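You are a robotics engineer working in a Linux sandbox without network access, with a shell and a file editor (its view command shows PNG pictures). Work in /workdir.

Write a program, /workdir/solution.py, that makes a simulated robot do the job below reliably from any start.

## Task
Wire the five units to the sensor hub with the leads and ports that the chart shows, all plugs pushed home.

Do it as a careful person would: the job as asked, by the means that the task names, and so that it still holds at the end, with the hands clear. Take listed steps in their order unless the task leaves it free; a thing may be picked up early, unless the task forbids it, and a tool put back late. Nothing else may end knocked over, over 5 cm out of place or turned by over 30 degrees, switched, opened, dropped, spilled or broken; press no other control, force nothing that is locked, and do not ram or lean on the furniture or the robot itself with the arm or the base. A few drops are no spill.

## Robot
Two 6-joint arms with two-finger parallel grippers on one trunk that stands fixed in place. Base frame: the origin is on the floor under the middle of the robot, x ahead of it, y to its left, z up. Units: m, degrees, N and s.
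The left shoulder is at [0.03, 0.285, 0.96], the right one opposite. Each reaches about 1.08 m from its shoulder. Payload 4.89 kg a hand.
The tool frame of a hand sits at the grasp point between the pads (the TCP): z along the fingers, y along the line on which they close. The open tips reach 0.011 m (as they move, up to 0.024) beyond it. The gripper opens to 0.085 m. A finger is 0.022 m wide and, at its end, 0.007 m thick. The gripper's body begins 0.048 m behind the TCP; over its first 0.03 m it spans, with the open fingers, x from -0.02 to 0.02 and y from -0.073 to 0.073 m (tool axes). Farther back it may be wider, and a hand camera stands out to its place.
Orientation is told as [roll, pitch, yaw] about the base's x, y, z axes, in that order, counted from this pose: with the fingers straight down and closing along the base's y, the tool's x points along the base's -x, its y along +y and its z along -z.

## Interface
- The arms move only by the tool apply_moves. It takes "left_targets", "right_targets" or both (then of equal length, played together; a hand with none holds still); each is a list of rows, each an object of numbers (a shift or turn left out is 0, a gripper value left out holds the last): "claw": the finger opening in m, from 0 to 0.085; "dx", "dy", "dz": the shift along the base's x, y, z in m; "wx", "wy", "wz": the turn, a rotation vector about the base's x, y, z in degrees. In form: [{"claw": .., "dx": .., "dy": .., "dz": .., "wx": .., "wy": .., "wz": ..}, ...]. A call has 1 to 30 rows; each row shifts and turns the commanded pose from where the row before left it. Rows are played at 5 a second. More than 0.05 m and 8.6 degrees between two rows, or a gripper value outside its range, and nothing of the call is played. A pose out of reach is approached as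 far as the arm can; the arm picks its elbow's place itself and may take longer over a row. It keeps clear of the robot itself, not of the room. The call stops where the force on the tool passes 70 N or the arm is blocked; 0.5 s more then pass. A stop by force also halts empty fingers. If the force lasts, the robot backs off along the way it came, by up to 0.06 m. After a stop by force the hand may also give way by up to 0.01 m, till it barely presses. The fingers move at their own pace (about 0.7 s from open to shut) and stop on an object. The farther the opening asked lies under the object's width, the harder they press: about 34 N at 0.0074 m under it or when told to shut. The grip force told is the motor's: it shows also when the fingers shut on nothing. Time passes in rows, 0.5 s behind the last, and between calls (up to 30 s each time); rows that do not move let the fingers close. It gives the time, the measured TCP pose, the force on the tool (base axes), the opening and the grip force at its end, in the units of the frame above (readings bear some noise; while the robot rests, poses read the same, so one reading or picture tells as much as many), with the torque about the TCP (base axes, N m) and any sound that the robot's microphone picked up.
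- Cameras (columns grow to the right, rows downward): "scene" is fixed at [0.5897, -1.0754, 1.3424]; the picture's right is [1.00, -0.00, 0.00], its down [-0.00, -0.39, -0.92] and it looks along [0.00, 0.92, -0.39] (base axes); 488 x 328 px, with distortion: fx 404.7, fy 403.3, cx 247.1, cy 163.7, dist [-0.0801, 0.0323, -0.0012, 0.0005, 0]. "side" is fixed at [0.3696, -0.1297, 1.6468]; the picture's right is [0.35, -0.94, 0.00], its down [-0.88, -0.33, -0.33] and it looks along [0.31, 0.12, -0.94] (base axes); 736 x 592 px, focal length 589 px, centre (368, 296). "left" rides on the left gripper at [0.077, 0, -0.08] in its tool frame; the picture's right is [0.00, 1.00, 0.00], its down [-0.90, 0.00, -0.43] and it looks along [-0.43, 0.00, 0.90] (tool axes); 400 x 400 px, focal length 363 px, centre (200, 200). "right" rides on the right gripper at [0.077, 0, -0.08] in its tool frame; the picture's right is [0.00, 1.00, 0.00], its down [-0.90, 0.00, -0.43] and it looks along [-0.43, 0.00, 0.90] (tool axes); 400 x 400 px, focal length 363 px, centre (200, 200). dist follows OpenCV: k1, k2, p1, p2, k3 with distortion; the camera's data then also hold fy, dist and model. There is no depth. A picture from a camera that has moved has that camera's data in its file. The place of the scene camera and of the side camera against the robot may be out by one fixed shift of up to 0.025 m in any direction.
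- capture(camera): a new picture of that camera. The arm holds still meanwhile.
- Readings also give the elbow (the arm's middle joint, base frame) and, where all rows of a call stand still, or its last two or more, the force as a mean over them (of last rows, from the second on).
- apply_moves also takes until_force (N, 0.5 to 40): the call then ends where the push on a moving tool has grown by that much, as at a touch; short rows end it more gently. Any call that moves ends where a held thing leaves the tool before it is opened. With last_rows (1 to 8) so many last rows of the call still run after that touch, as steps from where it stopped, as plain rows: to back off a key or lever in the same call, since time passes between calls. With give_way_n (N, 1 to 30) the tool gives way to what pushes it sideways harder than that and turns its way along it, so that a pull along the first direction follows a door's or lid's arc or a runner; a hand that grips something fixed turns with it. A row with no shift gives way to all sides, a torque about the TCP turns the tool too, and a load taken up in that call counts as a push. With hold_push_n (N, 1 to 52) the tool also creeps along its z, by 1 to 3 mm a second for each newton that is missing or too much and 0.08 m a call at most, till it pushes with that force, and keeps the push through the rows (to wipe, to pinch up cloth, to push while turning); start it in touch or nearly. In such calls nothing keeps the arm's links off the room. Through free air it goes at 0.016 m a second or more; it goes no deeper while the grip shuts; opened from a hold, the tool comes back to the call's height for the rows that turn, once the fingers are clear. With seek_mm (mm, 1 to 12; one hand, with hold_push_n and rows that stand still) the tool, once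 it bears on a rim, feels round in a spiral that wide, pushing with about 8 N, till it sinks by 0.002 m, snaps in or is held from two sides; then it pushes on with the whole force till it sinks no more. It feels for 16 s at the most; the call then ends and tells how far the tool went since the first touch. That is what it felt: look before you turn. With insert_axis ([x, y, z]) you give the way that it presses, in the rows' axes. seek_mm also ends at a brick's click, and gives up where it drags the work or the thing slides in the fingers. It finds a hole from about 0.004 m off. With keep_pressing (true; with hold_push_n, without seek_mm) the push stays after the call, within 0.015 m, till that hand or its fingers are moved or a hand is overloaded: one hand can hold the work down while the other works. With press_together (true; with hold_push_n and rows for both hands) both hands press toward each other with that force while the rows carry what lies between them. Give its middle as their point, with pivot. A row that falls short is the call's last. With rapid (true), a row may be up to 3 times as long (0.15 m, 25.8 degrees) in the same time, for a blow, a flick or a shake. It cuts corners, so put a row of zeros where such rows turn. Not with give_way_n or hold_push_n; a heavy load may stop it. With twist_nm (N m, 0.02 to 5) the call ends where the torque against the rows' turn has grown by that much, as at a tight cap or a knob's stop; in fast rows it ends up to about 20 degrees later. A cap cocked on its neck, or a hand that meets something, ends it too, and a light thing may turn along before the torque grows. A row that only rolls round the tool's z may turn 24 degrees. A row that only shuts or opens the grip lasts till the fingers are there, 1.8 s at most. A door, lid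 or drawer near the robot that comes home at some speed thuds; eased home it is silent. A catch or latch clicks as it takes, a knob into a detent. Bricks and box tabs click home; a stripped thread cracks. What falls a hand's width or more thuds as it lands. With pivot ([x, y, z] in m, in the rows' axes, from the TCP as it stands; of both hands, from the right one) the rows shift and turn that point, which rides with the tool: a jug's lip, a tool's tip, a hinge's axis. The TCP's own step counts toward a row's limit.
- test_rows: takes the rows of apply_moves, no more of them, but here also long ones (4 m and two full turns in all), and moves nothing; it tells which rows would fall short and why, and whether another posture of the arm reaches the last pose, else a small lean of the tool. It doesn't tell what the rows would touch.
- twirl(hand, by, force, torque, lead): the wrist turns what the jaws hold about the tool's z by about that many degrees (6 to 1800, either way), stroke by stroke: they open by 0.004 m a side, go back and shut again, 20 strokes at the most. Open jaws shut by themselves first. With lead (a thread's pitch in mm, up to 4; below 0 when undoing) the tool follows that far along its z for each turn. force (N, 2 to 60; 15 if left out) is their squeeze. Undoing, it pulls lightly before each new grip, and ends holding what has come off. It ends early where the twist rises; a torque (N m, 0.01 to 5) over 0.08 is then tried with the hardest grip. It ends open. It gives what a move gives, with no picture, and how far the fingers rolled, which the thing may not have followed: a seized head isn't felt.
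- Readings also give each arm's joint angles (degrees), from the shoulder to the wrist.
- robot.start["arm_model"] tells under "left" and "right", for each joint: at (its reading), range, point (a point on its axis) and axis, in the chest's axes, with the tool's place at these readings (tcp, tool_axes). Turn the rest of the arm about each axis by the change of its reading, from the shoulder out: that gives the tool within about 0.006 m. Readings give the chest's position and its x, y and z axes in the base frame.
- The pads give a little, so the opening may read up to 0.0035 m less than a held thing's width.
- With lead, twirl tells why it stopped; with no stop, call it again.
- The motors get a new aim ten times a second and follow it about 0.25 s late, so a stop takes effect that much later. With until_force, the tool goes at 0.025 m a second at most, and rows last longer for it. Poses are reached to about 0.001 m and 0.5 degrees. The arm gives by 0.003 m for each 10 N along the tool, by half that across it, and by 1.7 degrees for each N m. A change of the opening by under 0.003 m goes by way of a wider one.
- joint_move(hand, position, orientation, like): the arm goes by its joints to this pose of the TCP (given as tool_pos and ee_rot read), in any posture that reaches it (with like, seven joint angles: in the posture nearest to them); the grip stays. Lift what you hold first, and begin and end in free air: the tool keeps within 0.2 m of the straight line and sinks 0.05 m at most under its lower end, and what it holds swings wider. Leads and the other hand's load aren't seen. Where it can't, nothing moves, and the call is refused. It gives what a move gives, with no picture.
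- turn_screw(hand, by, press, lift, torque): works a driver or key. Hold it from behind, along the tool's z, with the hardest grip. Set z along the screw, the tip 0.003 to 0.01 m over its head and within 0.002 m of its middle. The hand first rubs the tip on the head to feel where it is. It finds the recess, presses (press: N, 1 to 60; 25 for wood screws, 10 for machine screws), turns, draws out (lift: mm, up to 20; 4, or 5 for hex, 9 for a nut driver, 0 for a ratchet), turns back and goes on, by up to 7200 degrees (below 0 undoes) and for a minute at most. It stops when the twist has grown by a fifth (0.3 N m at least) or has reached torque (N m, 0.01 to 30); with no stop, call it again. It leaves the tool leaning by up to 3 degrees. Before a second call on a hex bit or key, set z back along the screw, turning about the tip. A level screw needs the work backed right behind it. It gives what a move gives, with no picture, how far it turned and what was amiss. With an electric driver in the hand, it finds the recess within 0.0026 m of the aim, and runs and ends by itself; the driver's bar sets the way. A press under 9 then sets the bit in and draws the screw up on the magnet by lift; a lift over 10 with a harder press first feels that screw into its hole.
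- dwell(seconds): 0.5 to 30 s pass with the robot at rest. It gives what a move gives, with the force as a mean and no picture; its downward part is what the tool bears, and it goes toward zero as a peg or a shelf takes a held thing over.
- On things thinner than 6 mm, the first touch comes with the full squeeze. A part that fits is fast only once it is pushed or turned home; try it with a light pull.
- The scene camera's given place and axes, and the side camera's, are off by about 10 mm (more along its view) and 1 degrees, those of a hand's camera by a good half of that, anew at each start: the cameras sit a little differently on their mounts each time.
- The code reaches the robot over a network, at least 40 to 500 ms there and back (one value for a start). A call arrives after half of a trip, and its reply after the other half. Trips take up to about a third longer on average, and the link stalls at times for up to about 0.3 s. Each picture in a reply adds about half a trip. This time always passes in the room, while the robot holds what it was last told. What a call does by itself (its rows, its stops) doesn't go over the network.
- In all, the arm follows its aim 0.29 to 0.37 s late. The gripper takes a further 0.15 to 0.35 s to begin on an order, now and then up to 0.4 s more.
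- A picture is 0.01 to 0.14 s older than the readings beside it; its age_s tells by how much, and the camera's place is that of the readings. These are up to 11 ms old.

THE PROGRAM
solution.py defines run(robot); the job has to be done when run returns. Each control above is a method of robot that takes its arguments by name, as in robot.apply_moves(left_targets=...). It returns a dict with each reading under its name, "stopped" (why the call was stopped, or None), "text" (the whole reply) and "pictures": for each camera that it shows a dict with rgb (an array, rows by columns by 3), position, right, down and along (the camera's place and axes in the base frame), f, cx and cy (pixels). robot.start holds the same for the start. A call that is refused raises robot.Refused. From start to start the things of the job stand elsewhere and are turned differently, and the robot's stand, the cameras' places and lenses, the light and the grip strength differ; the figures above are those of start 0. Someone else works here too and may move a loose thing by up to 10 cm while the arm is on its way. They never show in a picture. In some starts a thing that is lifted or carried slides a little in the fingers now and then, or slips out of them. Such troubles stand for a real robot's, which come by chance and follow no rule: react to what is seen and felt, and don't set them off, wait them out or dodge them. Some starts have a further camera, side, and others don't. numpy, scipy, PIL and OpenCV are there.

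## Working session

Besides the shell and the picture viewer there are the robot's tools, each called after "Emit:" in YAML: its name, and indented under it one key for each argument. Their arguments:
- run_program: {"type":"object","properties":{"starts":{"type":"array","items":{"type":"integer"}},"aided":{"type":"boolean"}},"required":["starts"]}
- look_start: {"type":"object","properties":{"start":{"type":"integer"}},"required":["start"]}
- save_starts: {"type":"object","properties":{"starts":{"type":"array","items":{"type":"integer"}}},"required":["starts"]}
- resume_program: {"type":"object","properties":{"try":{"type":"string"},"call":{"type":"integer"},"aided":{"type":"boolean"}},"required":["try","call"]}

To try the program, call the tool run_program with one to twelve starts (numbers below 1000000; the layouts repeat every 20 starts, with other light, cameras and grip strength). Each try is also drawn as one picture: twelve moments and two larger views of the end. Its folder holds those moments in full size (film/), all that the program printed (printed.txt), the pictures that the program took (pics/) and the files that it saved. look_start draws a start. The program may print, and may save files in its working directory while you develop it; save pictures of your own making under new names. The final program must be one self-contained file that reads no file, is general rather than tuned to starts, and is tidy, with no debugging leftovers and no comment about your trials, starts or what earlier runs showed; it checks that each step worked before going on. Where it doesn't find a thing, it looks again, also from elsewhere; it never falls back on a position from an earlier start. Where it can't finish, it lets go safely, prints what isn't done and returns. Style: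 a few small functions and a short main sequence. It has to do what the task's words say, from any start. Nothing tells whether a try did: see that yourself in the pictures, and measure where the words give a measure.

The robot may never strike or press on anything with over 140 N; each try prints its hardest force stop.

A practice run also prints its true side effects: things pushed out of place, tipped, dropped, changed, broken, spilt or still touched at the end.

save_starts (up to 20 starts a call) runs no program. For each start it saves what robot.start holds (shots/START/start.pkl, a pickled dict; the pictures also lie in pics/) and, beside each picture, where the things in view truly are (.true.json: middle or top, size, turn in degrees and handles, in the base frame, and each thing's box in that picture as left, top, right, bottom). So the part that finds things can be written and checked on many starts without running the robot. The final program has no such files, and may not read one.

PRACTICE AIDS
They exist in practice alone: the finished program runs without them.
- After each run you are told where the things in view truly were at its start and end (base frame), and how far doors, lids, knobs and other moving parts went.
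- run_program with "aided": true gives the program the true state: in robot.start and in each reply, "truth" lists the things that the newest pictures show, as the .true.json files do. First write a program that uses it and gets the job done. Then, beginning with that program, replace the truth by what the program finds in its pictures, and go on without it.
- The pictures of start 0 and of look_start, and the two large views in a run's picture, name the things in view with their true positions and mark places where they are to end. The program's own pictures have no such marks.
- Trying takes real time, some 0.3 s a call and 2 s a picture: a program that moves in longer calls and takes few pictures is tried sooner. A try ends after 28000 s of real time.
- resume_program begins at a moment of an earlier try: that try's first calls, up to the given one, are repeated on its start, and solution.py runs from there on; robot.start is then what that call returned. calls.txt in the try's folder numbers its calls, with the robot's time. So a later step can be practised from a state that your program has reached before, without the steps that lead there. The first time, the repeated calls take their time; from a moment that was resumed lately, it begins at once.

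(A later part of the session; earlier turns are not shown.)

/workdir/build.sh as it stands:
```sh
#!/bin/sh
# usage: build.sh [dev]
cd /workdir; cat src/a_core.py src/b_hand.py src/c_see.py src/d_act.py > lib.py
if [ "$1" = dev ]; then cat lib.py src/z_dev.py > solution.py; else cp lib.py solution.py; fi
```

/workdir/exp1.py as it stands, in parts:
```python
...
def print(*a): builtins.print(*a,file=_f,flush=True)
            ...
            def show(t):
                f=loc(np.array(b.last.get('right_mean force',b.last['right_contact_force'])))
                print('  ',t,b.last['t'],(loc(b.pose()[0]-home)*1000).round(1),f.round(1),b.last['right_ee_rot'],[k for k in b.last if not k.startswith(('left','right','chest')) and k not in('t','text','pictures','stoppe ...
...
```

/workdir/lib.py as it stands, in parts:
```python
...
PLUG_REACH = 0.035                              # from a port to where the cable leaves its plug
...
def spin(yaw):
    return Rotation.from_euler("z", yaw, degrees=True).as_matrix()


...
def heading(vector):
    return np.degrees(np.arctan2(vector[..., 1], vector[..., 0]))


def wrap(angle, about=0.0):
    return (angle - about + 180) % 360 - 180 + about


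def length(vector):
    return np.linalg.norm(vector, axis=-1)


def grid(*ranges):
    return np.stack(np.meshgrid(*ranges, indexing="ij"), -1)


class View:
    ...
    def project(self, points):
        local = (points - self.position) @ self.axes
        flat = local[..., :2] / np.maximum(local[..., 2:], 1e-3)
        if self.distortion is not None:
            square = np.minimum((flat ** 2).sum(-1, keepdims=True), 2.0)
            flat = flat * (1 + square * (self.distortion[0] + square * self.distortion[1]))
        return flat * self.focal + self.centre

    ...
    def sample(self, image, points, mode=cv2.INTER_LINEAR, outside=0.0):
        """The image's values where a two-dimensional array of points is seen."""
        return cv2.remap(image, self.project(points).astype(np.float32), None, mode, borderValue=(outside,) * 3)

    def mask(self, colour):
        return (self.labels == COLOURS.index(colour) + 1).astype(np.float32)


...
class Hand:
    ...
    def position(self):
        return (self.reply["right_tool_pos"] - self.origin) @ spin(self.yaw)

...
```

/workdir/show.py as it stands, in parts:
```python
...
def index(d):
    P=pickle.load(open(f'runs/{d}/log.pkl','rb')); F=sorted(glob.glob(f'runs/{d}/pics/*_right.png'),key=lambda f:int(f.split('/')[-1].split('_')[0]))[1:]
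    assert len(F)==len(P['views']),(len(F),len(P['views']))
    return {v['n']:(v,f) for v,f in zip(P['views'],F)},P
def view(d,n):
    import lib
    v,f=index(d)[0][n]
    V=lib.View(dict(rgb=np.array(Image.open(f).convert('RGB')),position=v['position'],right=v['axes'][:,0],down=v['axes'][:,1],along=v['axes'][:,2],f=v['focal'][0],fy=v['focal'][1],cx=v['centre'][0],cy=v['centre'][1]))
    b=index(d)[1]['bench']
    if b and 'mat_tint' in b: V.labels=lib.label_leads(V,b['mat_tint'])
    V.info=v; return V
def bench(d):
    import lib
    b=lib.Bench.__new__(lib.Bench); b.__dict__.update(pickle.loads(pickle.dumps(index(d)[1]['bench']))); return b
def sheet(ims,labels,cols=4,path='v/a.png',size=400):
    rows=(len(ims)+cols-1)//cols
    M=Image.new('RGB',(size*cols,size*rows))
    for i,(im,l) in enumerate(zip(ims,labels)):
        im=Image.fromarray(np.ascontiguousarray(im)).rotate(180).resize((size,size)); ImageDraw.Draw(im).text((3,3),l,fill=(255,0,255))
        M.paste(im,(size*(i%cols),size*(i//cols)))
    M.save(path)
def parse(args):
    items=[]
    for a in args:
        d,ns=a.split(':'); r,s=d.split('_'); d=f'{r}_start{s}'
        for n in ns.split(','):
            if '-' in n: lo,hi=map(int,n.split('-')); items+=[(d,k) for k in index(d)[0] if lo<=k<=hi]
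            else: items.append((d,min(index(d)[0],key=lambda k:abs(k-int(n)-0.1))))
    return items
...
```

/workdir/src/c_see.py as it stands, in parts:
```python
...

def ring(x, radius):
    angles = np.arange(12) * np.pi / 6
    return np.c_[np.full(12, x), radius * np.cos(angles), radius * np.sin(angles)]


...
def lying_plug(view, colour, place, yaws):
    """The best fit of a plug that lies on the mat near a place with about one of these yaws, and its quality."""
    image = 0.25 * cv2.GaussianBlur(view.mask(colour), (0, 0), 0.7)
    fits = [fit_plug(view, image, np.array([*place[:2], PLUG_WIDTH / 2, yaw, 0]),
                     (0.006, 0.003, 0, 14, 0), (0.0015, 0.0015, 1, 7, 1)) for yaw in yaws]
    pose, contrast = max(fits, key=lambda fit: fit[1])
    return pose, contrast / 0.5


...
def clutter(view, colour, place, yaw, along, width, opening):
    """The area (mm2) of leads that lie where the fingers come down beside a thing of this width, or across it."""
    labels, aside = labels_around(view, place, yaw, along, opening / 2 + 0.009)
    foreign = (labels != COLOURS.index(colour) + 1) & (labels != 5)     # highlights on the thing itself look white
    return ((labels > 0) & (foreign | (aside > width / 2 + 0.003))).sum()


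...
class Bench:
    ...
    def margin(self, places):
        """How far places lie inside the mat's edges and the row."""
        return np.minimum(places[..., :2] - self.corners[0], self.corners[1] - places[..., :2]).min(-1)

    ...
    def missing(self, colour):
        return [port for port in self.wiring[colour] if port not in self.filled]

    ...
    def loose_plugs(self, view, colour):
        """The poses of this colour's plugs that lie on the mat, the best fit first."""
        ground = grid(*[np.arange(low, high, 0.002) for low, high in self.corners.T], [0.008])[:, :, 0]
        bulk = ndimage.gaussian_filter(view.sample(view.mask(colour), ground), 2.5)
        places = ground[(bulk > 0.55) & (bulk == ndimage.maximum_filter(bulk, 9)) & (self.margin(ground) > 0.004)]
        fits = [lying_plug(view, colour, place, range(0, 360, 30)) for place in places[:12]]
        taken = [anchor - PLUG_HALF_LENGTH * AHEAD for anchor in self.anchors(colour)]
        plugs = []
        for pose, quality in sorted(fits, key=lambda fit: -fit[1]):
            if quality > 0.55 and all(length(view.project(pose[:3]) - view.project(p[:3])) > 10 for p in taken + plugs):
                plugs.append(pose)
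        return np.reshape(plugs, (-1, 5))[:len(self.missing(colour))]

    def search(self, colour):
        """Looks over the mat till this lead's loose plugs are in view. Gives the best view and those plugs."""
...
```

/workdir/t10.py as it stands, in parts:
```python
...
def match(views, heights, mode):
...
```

View /workdir/v/a.png

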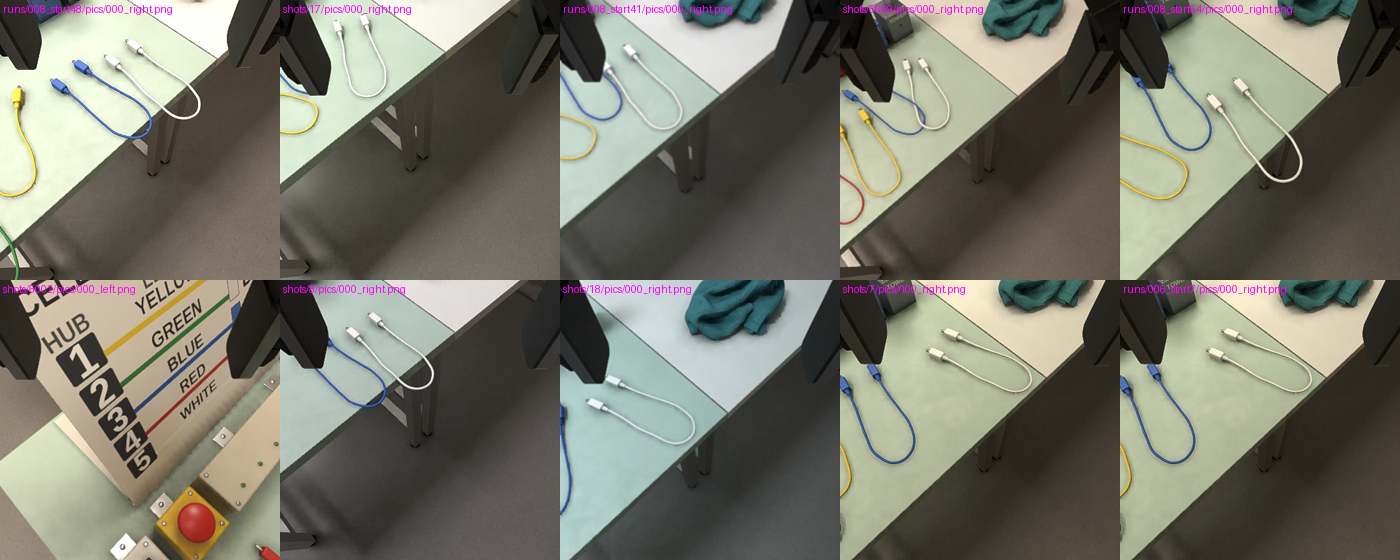

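```bash
cd /workdir && python3 - <<'E'
p='src/c_see.py'; s=open(p).read()
s=s.replace('''def ring(x, radius):''','''def mended_mask(view, colour):
    """A lead's pixels, with the gaps filled where another lead crosses it."""
    own = view.mask(colour)
    size = 2 * int(0.006 * view.focal[0] / view.position[2]) + 1
    closed = cv2.morphologyEx(own, cv2.MORPH_CLOSE, cv2.getStructuringElement(cv2.MORPH_ELLIPSE, (size, size)))
    return closed * ndimage.binary_dilation((view.labels > 0) & (own == 0)) * (own == 0) + own


def ring(x, radius):''')
s=s.replace("cv2.GaussianBlur(view.mask(colour), (0, 0), 0.7)","cv2.GaussianBlur(mended_mask(view, colour), (0, 0), 0.7)")
s=s.replace("view.sample(view.mask(colour), ground), 2.5)","view.sample(mended_mask(view, colour), ground), 2.5)")
open(p,'w').write(s)
E
./build.sh dev; cat > t18.py <<'E'
import show,lib,numpy as np,sys,glob,re,cv2,pickle
from multiprocessing import Pool
def one(d):
    out=[]
    try: b=show.bench(d); b.mat_tint
    except Exception: return out
    b.filled=set(); port=None; last=None; k=0
    for l in open(f'runs/{d}/log.txt'):
        s=l.strip()
        m=re.search(r'\] connect B (\w+) .* (\d)$',s)
        if m: port=int(m[2])
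        if s.startswith('mv') and 'snap' in s: b.filled.add(port)
        m=re.match(r'search B (\w+) = \(V(\d+) (.*)\)',s)
        if m and b.missing(m[1]):
            c,n=m[1],int(m[2]); old=np.reshape(eval(m[3]),(-1,5))
            if n>420: break
            new=b.loose_plugs(show.view(d,n),c)
            out.append((d,n,c,len(b.missing(c)),old,new))
    return out
if __name__=='__main__':
    R=sum(Pool(2).map(one,[d[5:] for a in sys.argv[1:] for d in sorted(glob.glob(f'runs/{a}*'))]),[])
    pickle.dump(R,open('v/plugs.pkl','wb')); ims=[];L=[]
    print(len(R),'missing',sum(r[3] for r in R),'old',sum(len(r[4]) for r in R),'new',sum(len(r[5]) for r in R))
    for d,n,c,m,old,new in R:
        diff=len(old)!=len(new) or len(new)<m or any((np.linalg.norm((old-p)[:,:2],axis=1)+np.abs(lib.wrap(old[:,3]-p[3]))/3000).min()>0.008 for p in new)
        if diff and not(d.endswith('48') and c=='white' and n>130):
            v=show.view(d,n); im=cv2.resize(v.rgb,(800,800),interpolation=cv2.INTER_CUBIC)
            for P,col,ln in((old,(255,0,255),.035),(new,(0,255,255),.025)):
                for p in P: cv2.arrowedLine(im,*[tuple(int(x) for x in v.project(p[:3]+lib.spin(p[3])@[a,0,0])*2) for a in(0,ln)],col,2)
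            cen=v.project(np.concatenate([old,new,[[-.15,v.position[1],0,0,0]]][:2 if len(old)+len(new) else 3])[:,:3].mean(0))*2
            ims.append(cv2.getRectSubPix(im,(360,360),tuple(map(float,cen)))); L.append(f'{d[:3]}_{d[9:]} {n} {c} {m}/{len(old)}/{len(new)}')
    print(len(ims)); show.sheet(ims,L,cols=7,size=240)
E
time python3 t18.py 007 008
```

```text
<string>:1: SyntaxWarning: list indices must be integers or slices, not tuple; perhaps you missed a comma?
<string>:1: SyntaxWarning: list indices must be integers or slices, not tuple; perhaps you missed a comma?
<string>:1: SyntaxWarning: list indices must be integers or slices, not tuple; perhaps you missed a comma?
<string>:1: SyntaxWarning: list indices must be integers or slices, not tuple; perhaps you missed a comma?
multiprocessing.pool.RemoteTraceback: 
"""
Traceback (most recent call last):
  File "/workdir/t18.py", line 15, in one
    c,n=m[1],int(m[2]); old=np.reshape(eval(m[3]),(-1,5))
                                       ~~~~^^^^^^
  File "<string>", line 1, in <module>
TypeError: list indices must be integers or slices, not tuple
"""

The above exception was the direct cause of the following exception:

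Traceback (most recent call last):
  File "/workdir/t18.py", line 21, in <module>
    R=sum(Pool(2).map(one,[d[5:] for a in sys.argv[1:] for d in sorted(glob.glob(f'runs/{a}*'))]),[])
          ~~~~~~~~~~~^^^^^^^^^^^^^^^^^^^^^^^^^^^^^^^^^^^^^^^^^^^^^^^^^^^^^^^^^^^^^^^^^^^^^^^^^^^^
TypeError: list indices must be integers or slices, not tuple

real	1m33.700s
user	2m38.953s
sys	0m2.123s
```

View /workdir/v/a.png

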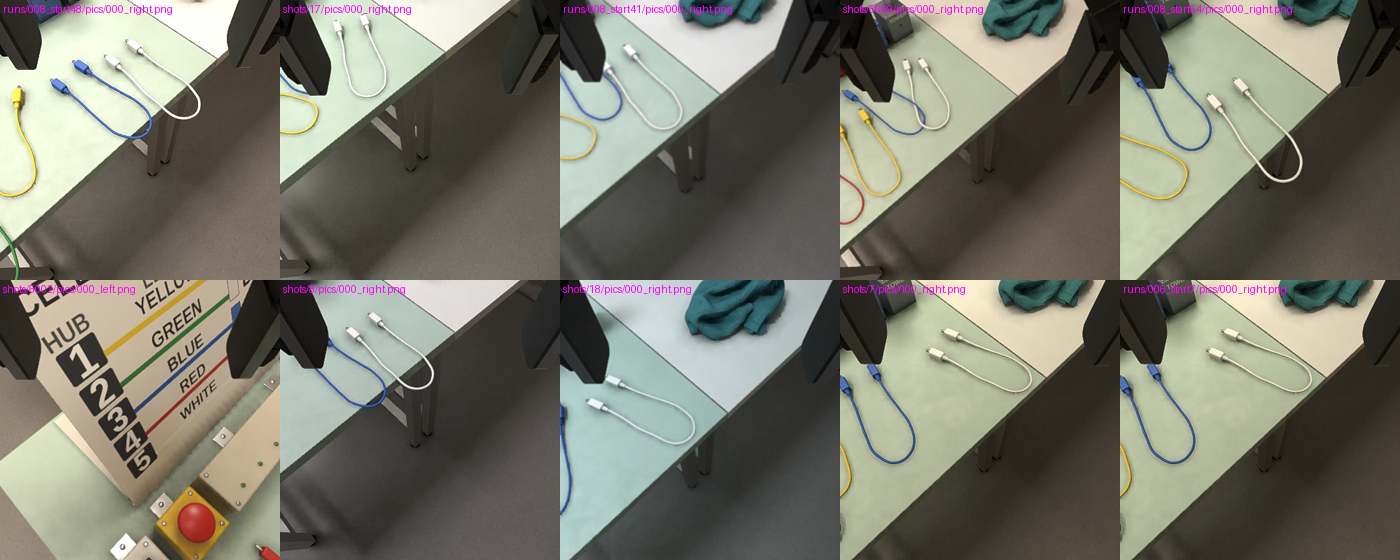

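```bash
cd /workdir && sed -i "s/old=np.reshape(eval(m\[3\]),(-1,5))/old=np.reshape([float(x) for x in re.findall(r'-?[0-9.]+(?:e-?[0-9]+)?',m[3])] if 'arr' not in m[3] else [],(-1,5))/" t18.py && time python3 t18.py 007 008
```

```text
460 missing 704 old 661 new 679
30
real	2m23.386s
user	4m8.839s
sys	0m4.962s
```

View /workdir/v/a.png

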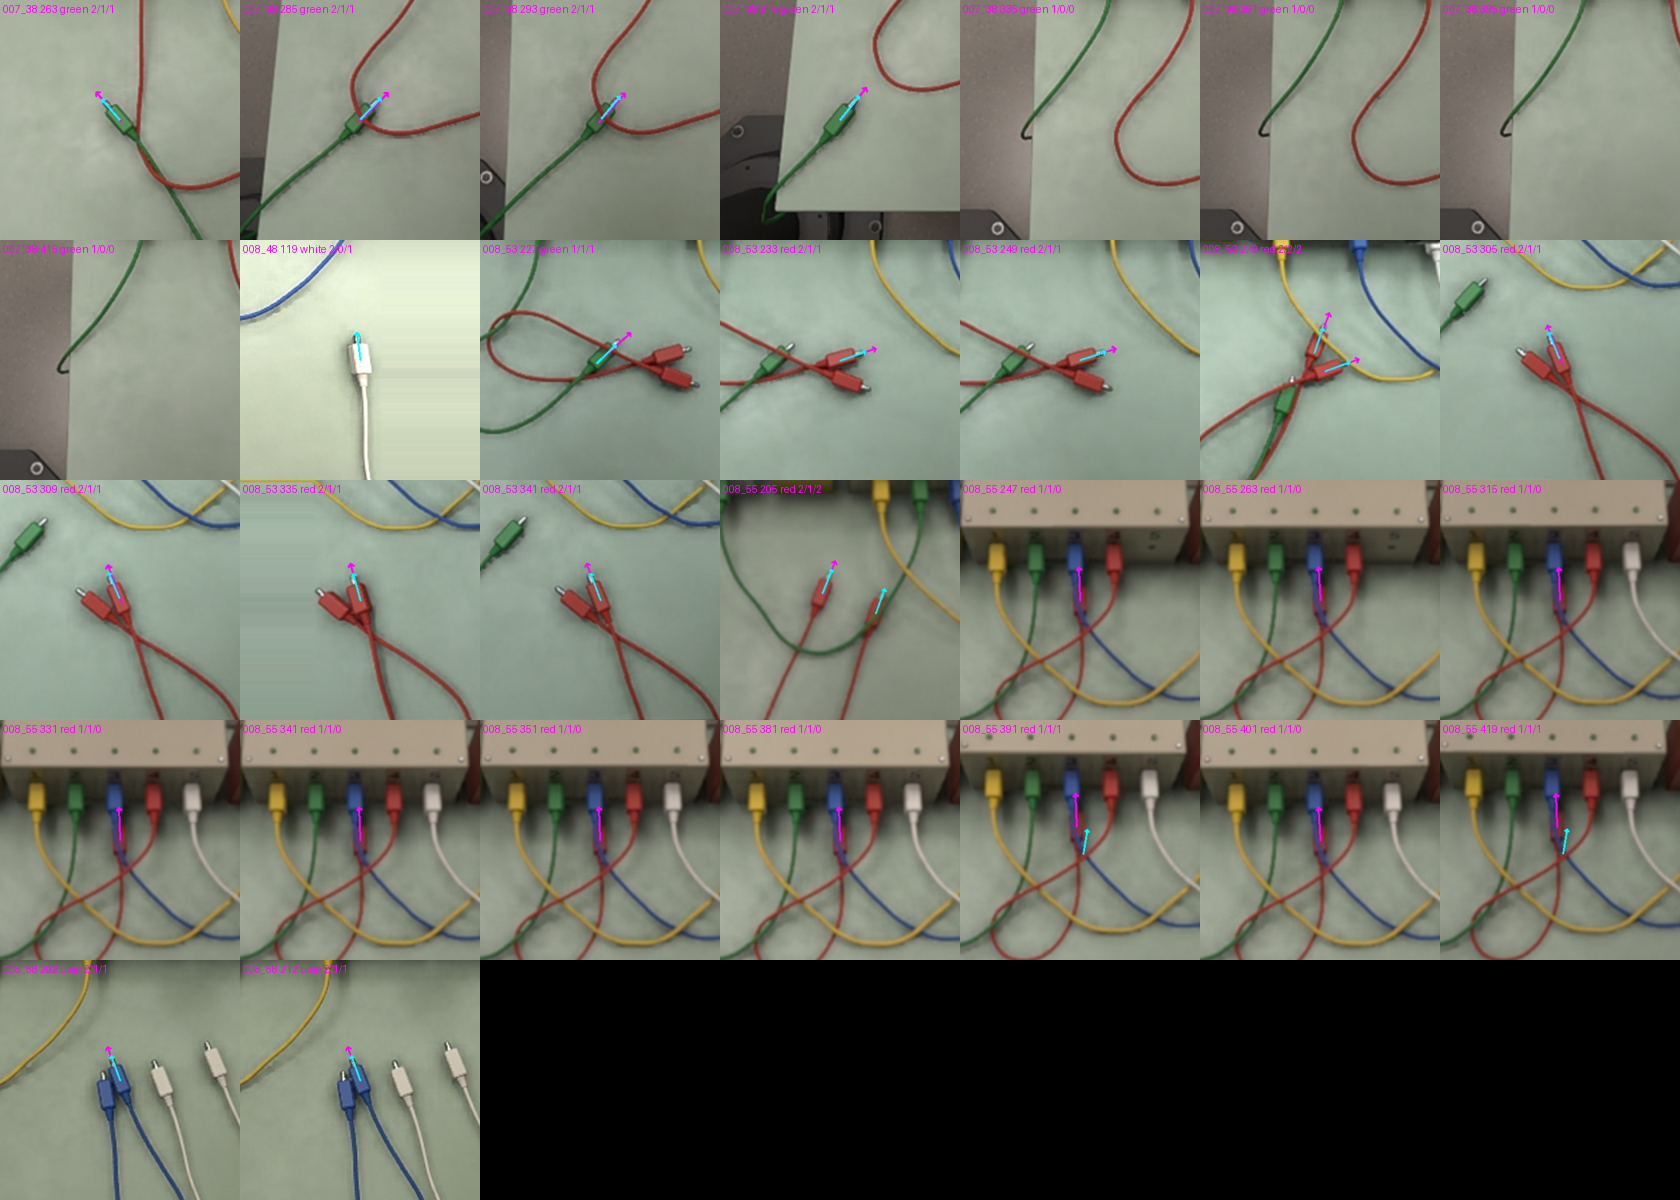

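```bash
cd /workdir && python3 - <<'E'
p='src/c_see.py'; s=open(p).read()
a=s.index("        bulk = ndimage.gaussian_filter"); b=s.index("        taken = [anchor")
s=s[:a]+'''        bulk = ndimage.gaussian_filter(view.sample(mended_mask(view, colour), ground), 2.5) * (self.margin(ground) > 0.004)
        fits = []
        while bulk.max() > 0.58 and len(fits) < 10:
            place = ground.reshape(-1, 3)[bulk.argmax()]
            fits.append(lying_plug(view, colour, place, range(0, 360, 30)))
            bulk[length(ground - place) < 0.014] = 0
'''+s[b:]
open(p,'w').write(s)
E
./build.sh dev; cat > t14.py <<'E'
import show,lib,numpy as np,sys,glob,re,cv2
ims=[];L=[];seen=set()
for d in sorted(glob.glob('runs/00[678]_*')):
    d=d[5:]
    for l in open(f'runs/{d}/log.txt'):
        m=re.search(r'clutter \(V(\d+) (\w+) (\[.*?\]) \S+\) (\d+)',l)
        if m and int(m[4])>8:
            n,c,pose,a=int(m[1]),m[2],np.array(eval(m[3])),int(m[4])
            key=(d,c,round(a/25)) 
            if key in seen or d.endswith('53') and 300<n and n!=568: continue
            seen.add(key)
            v=show.view(d,n); pose,q=lib.lying_plug(v,c,pose,[pose[3]])
            S=np.arange(0,0.051,0.005); C=np.array([lib.clutter(v,c,pose,pose[3],(s-.018,s+.009),.014,.023) for s in S]); k=np.argmin(C+S*500)
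            patch=lib.grid(np.arange(-0.035,0.065,0.0006),np.arange(-0.05,0.05,0.0006),[0])[:,:,0]
            im=v.sample(v.rgb,pose[:3]+patch@lib.spin(pose[3]).T).copy(); y=int((0.035+S[k])/.0006)
            for s in(-1,1): cv2.rectangle(im,(83+s*19,y-25),(83+s*31,y+12),(255,0,255),1)
            ims.append((a,im,f'{d[9:]}:{n} {C[0]}>{C[k]} q{q:.2f}'))
ims.sort(key=lambda t:t[0]); print(len(ims))
show.sheet([t[1] for t in ims],[t[2] for t in ims],cols=11,size=160)
E
python3 t14.py
```

```text
64
```

View /workdir/v/a.png

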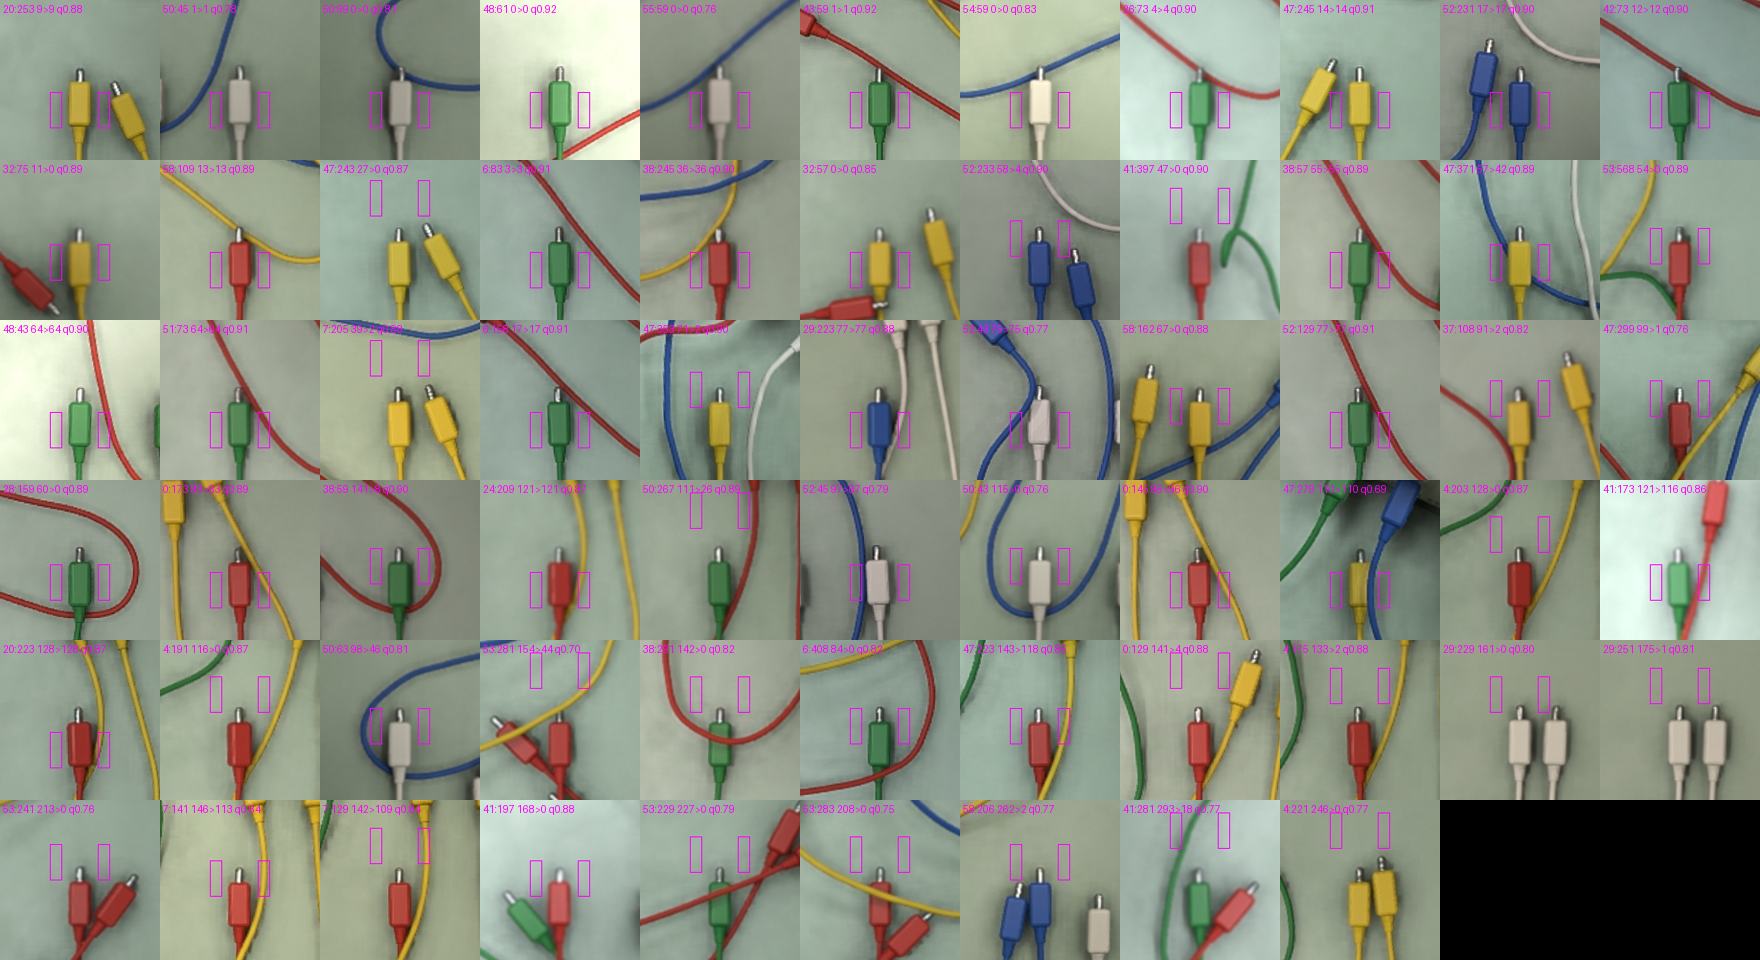

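```bash
cd /workdir && cat > t19.py <<'E'
import show,lib,numpy as np,sys,cv2
from lib import *
def strand(self, view, colour):
    spots, points = self.spots(view, view.mask(colour)), []
    for near in cKDTree(spots).query_ball_point(spots[::3], 0.009):
        middle = spots[near].mean(0)
        spread, axes = np.linalg.eigh(np.cov(spots[near].T, bias=True))
        if spread[2] > 0.004 ** 2 and spread[1] < 0.0024 ** 2:
            points.append([*middle, heading(axes[:, 2])])
    return np.reshape(points, (-1, 4))
def along_cable(points, start):
    steps = points[:, None, :3] - points[:, :3]
    askew = (np.abs(wrap(2 * (heading(steps) - points[:, 3]))) > 50) & (length(steps) > 0.003)
    costs = (length(steps) + (askew | askew.T) + 1e-6) * (length(steps) < 0.035)
    direct = length(points[:, :3] - start)
    along = dijkstra(costs, indices=np.argmin(direct)) + direct.min()
    return np.maximum(np.nan_to_num(along, posinf=0) % 1, direct)
ims=[];L=[]
for a in sys.argv[1:]:
    spec,c,port=a.split('/'); (d,n),=show.parse([spec]); v=show.view(d,n); b=show.bench(d)
    g=strand(b,v,c); im=cv2.resize(v.rgb,(800,800),interpolation=cv2.INTER_CUBIC); boot=b.ports[int(port)]-[PLUG_REACH,0,0]; al=along_cable(g,boot)
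    for q,s in zip(g,al): cv2.circle(im,tuple(int(x) for x in v.project(q[:3])*2),2,tuple(int(x) for x in cv2.applyColorMap(np.uint8([[min(255,s/.3*255)]]),cv2.COLORMAP_JET)[0,0,::-1]),-1)
    ims.append(cv2.getRectSubPix(im,(460,460),tuple(map(float,v.project(g[:,:3].mean(0))*2)))); L.append(f'{d} {n} {len(g)} max {al.max():.3f}')
show.sheet(ims,L,cols=4,size=400)
E
python3 t19.py 008_55:253/red/5 008_53:570/red/1 008_41:283/green/0 008_47:301/red/1 008_47:337/yellow/7 008_47:355/yellow/7 008_41:349/green/3 008_48:277/green/3 007_38:335/green/0 008_41:399/red/5 008_55:289/white/9 008_53:227/green/0
```

```text
(no output)
```

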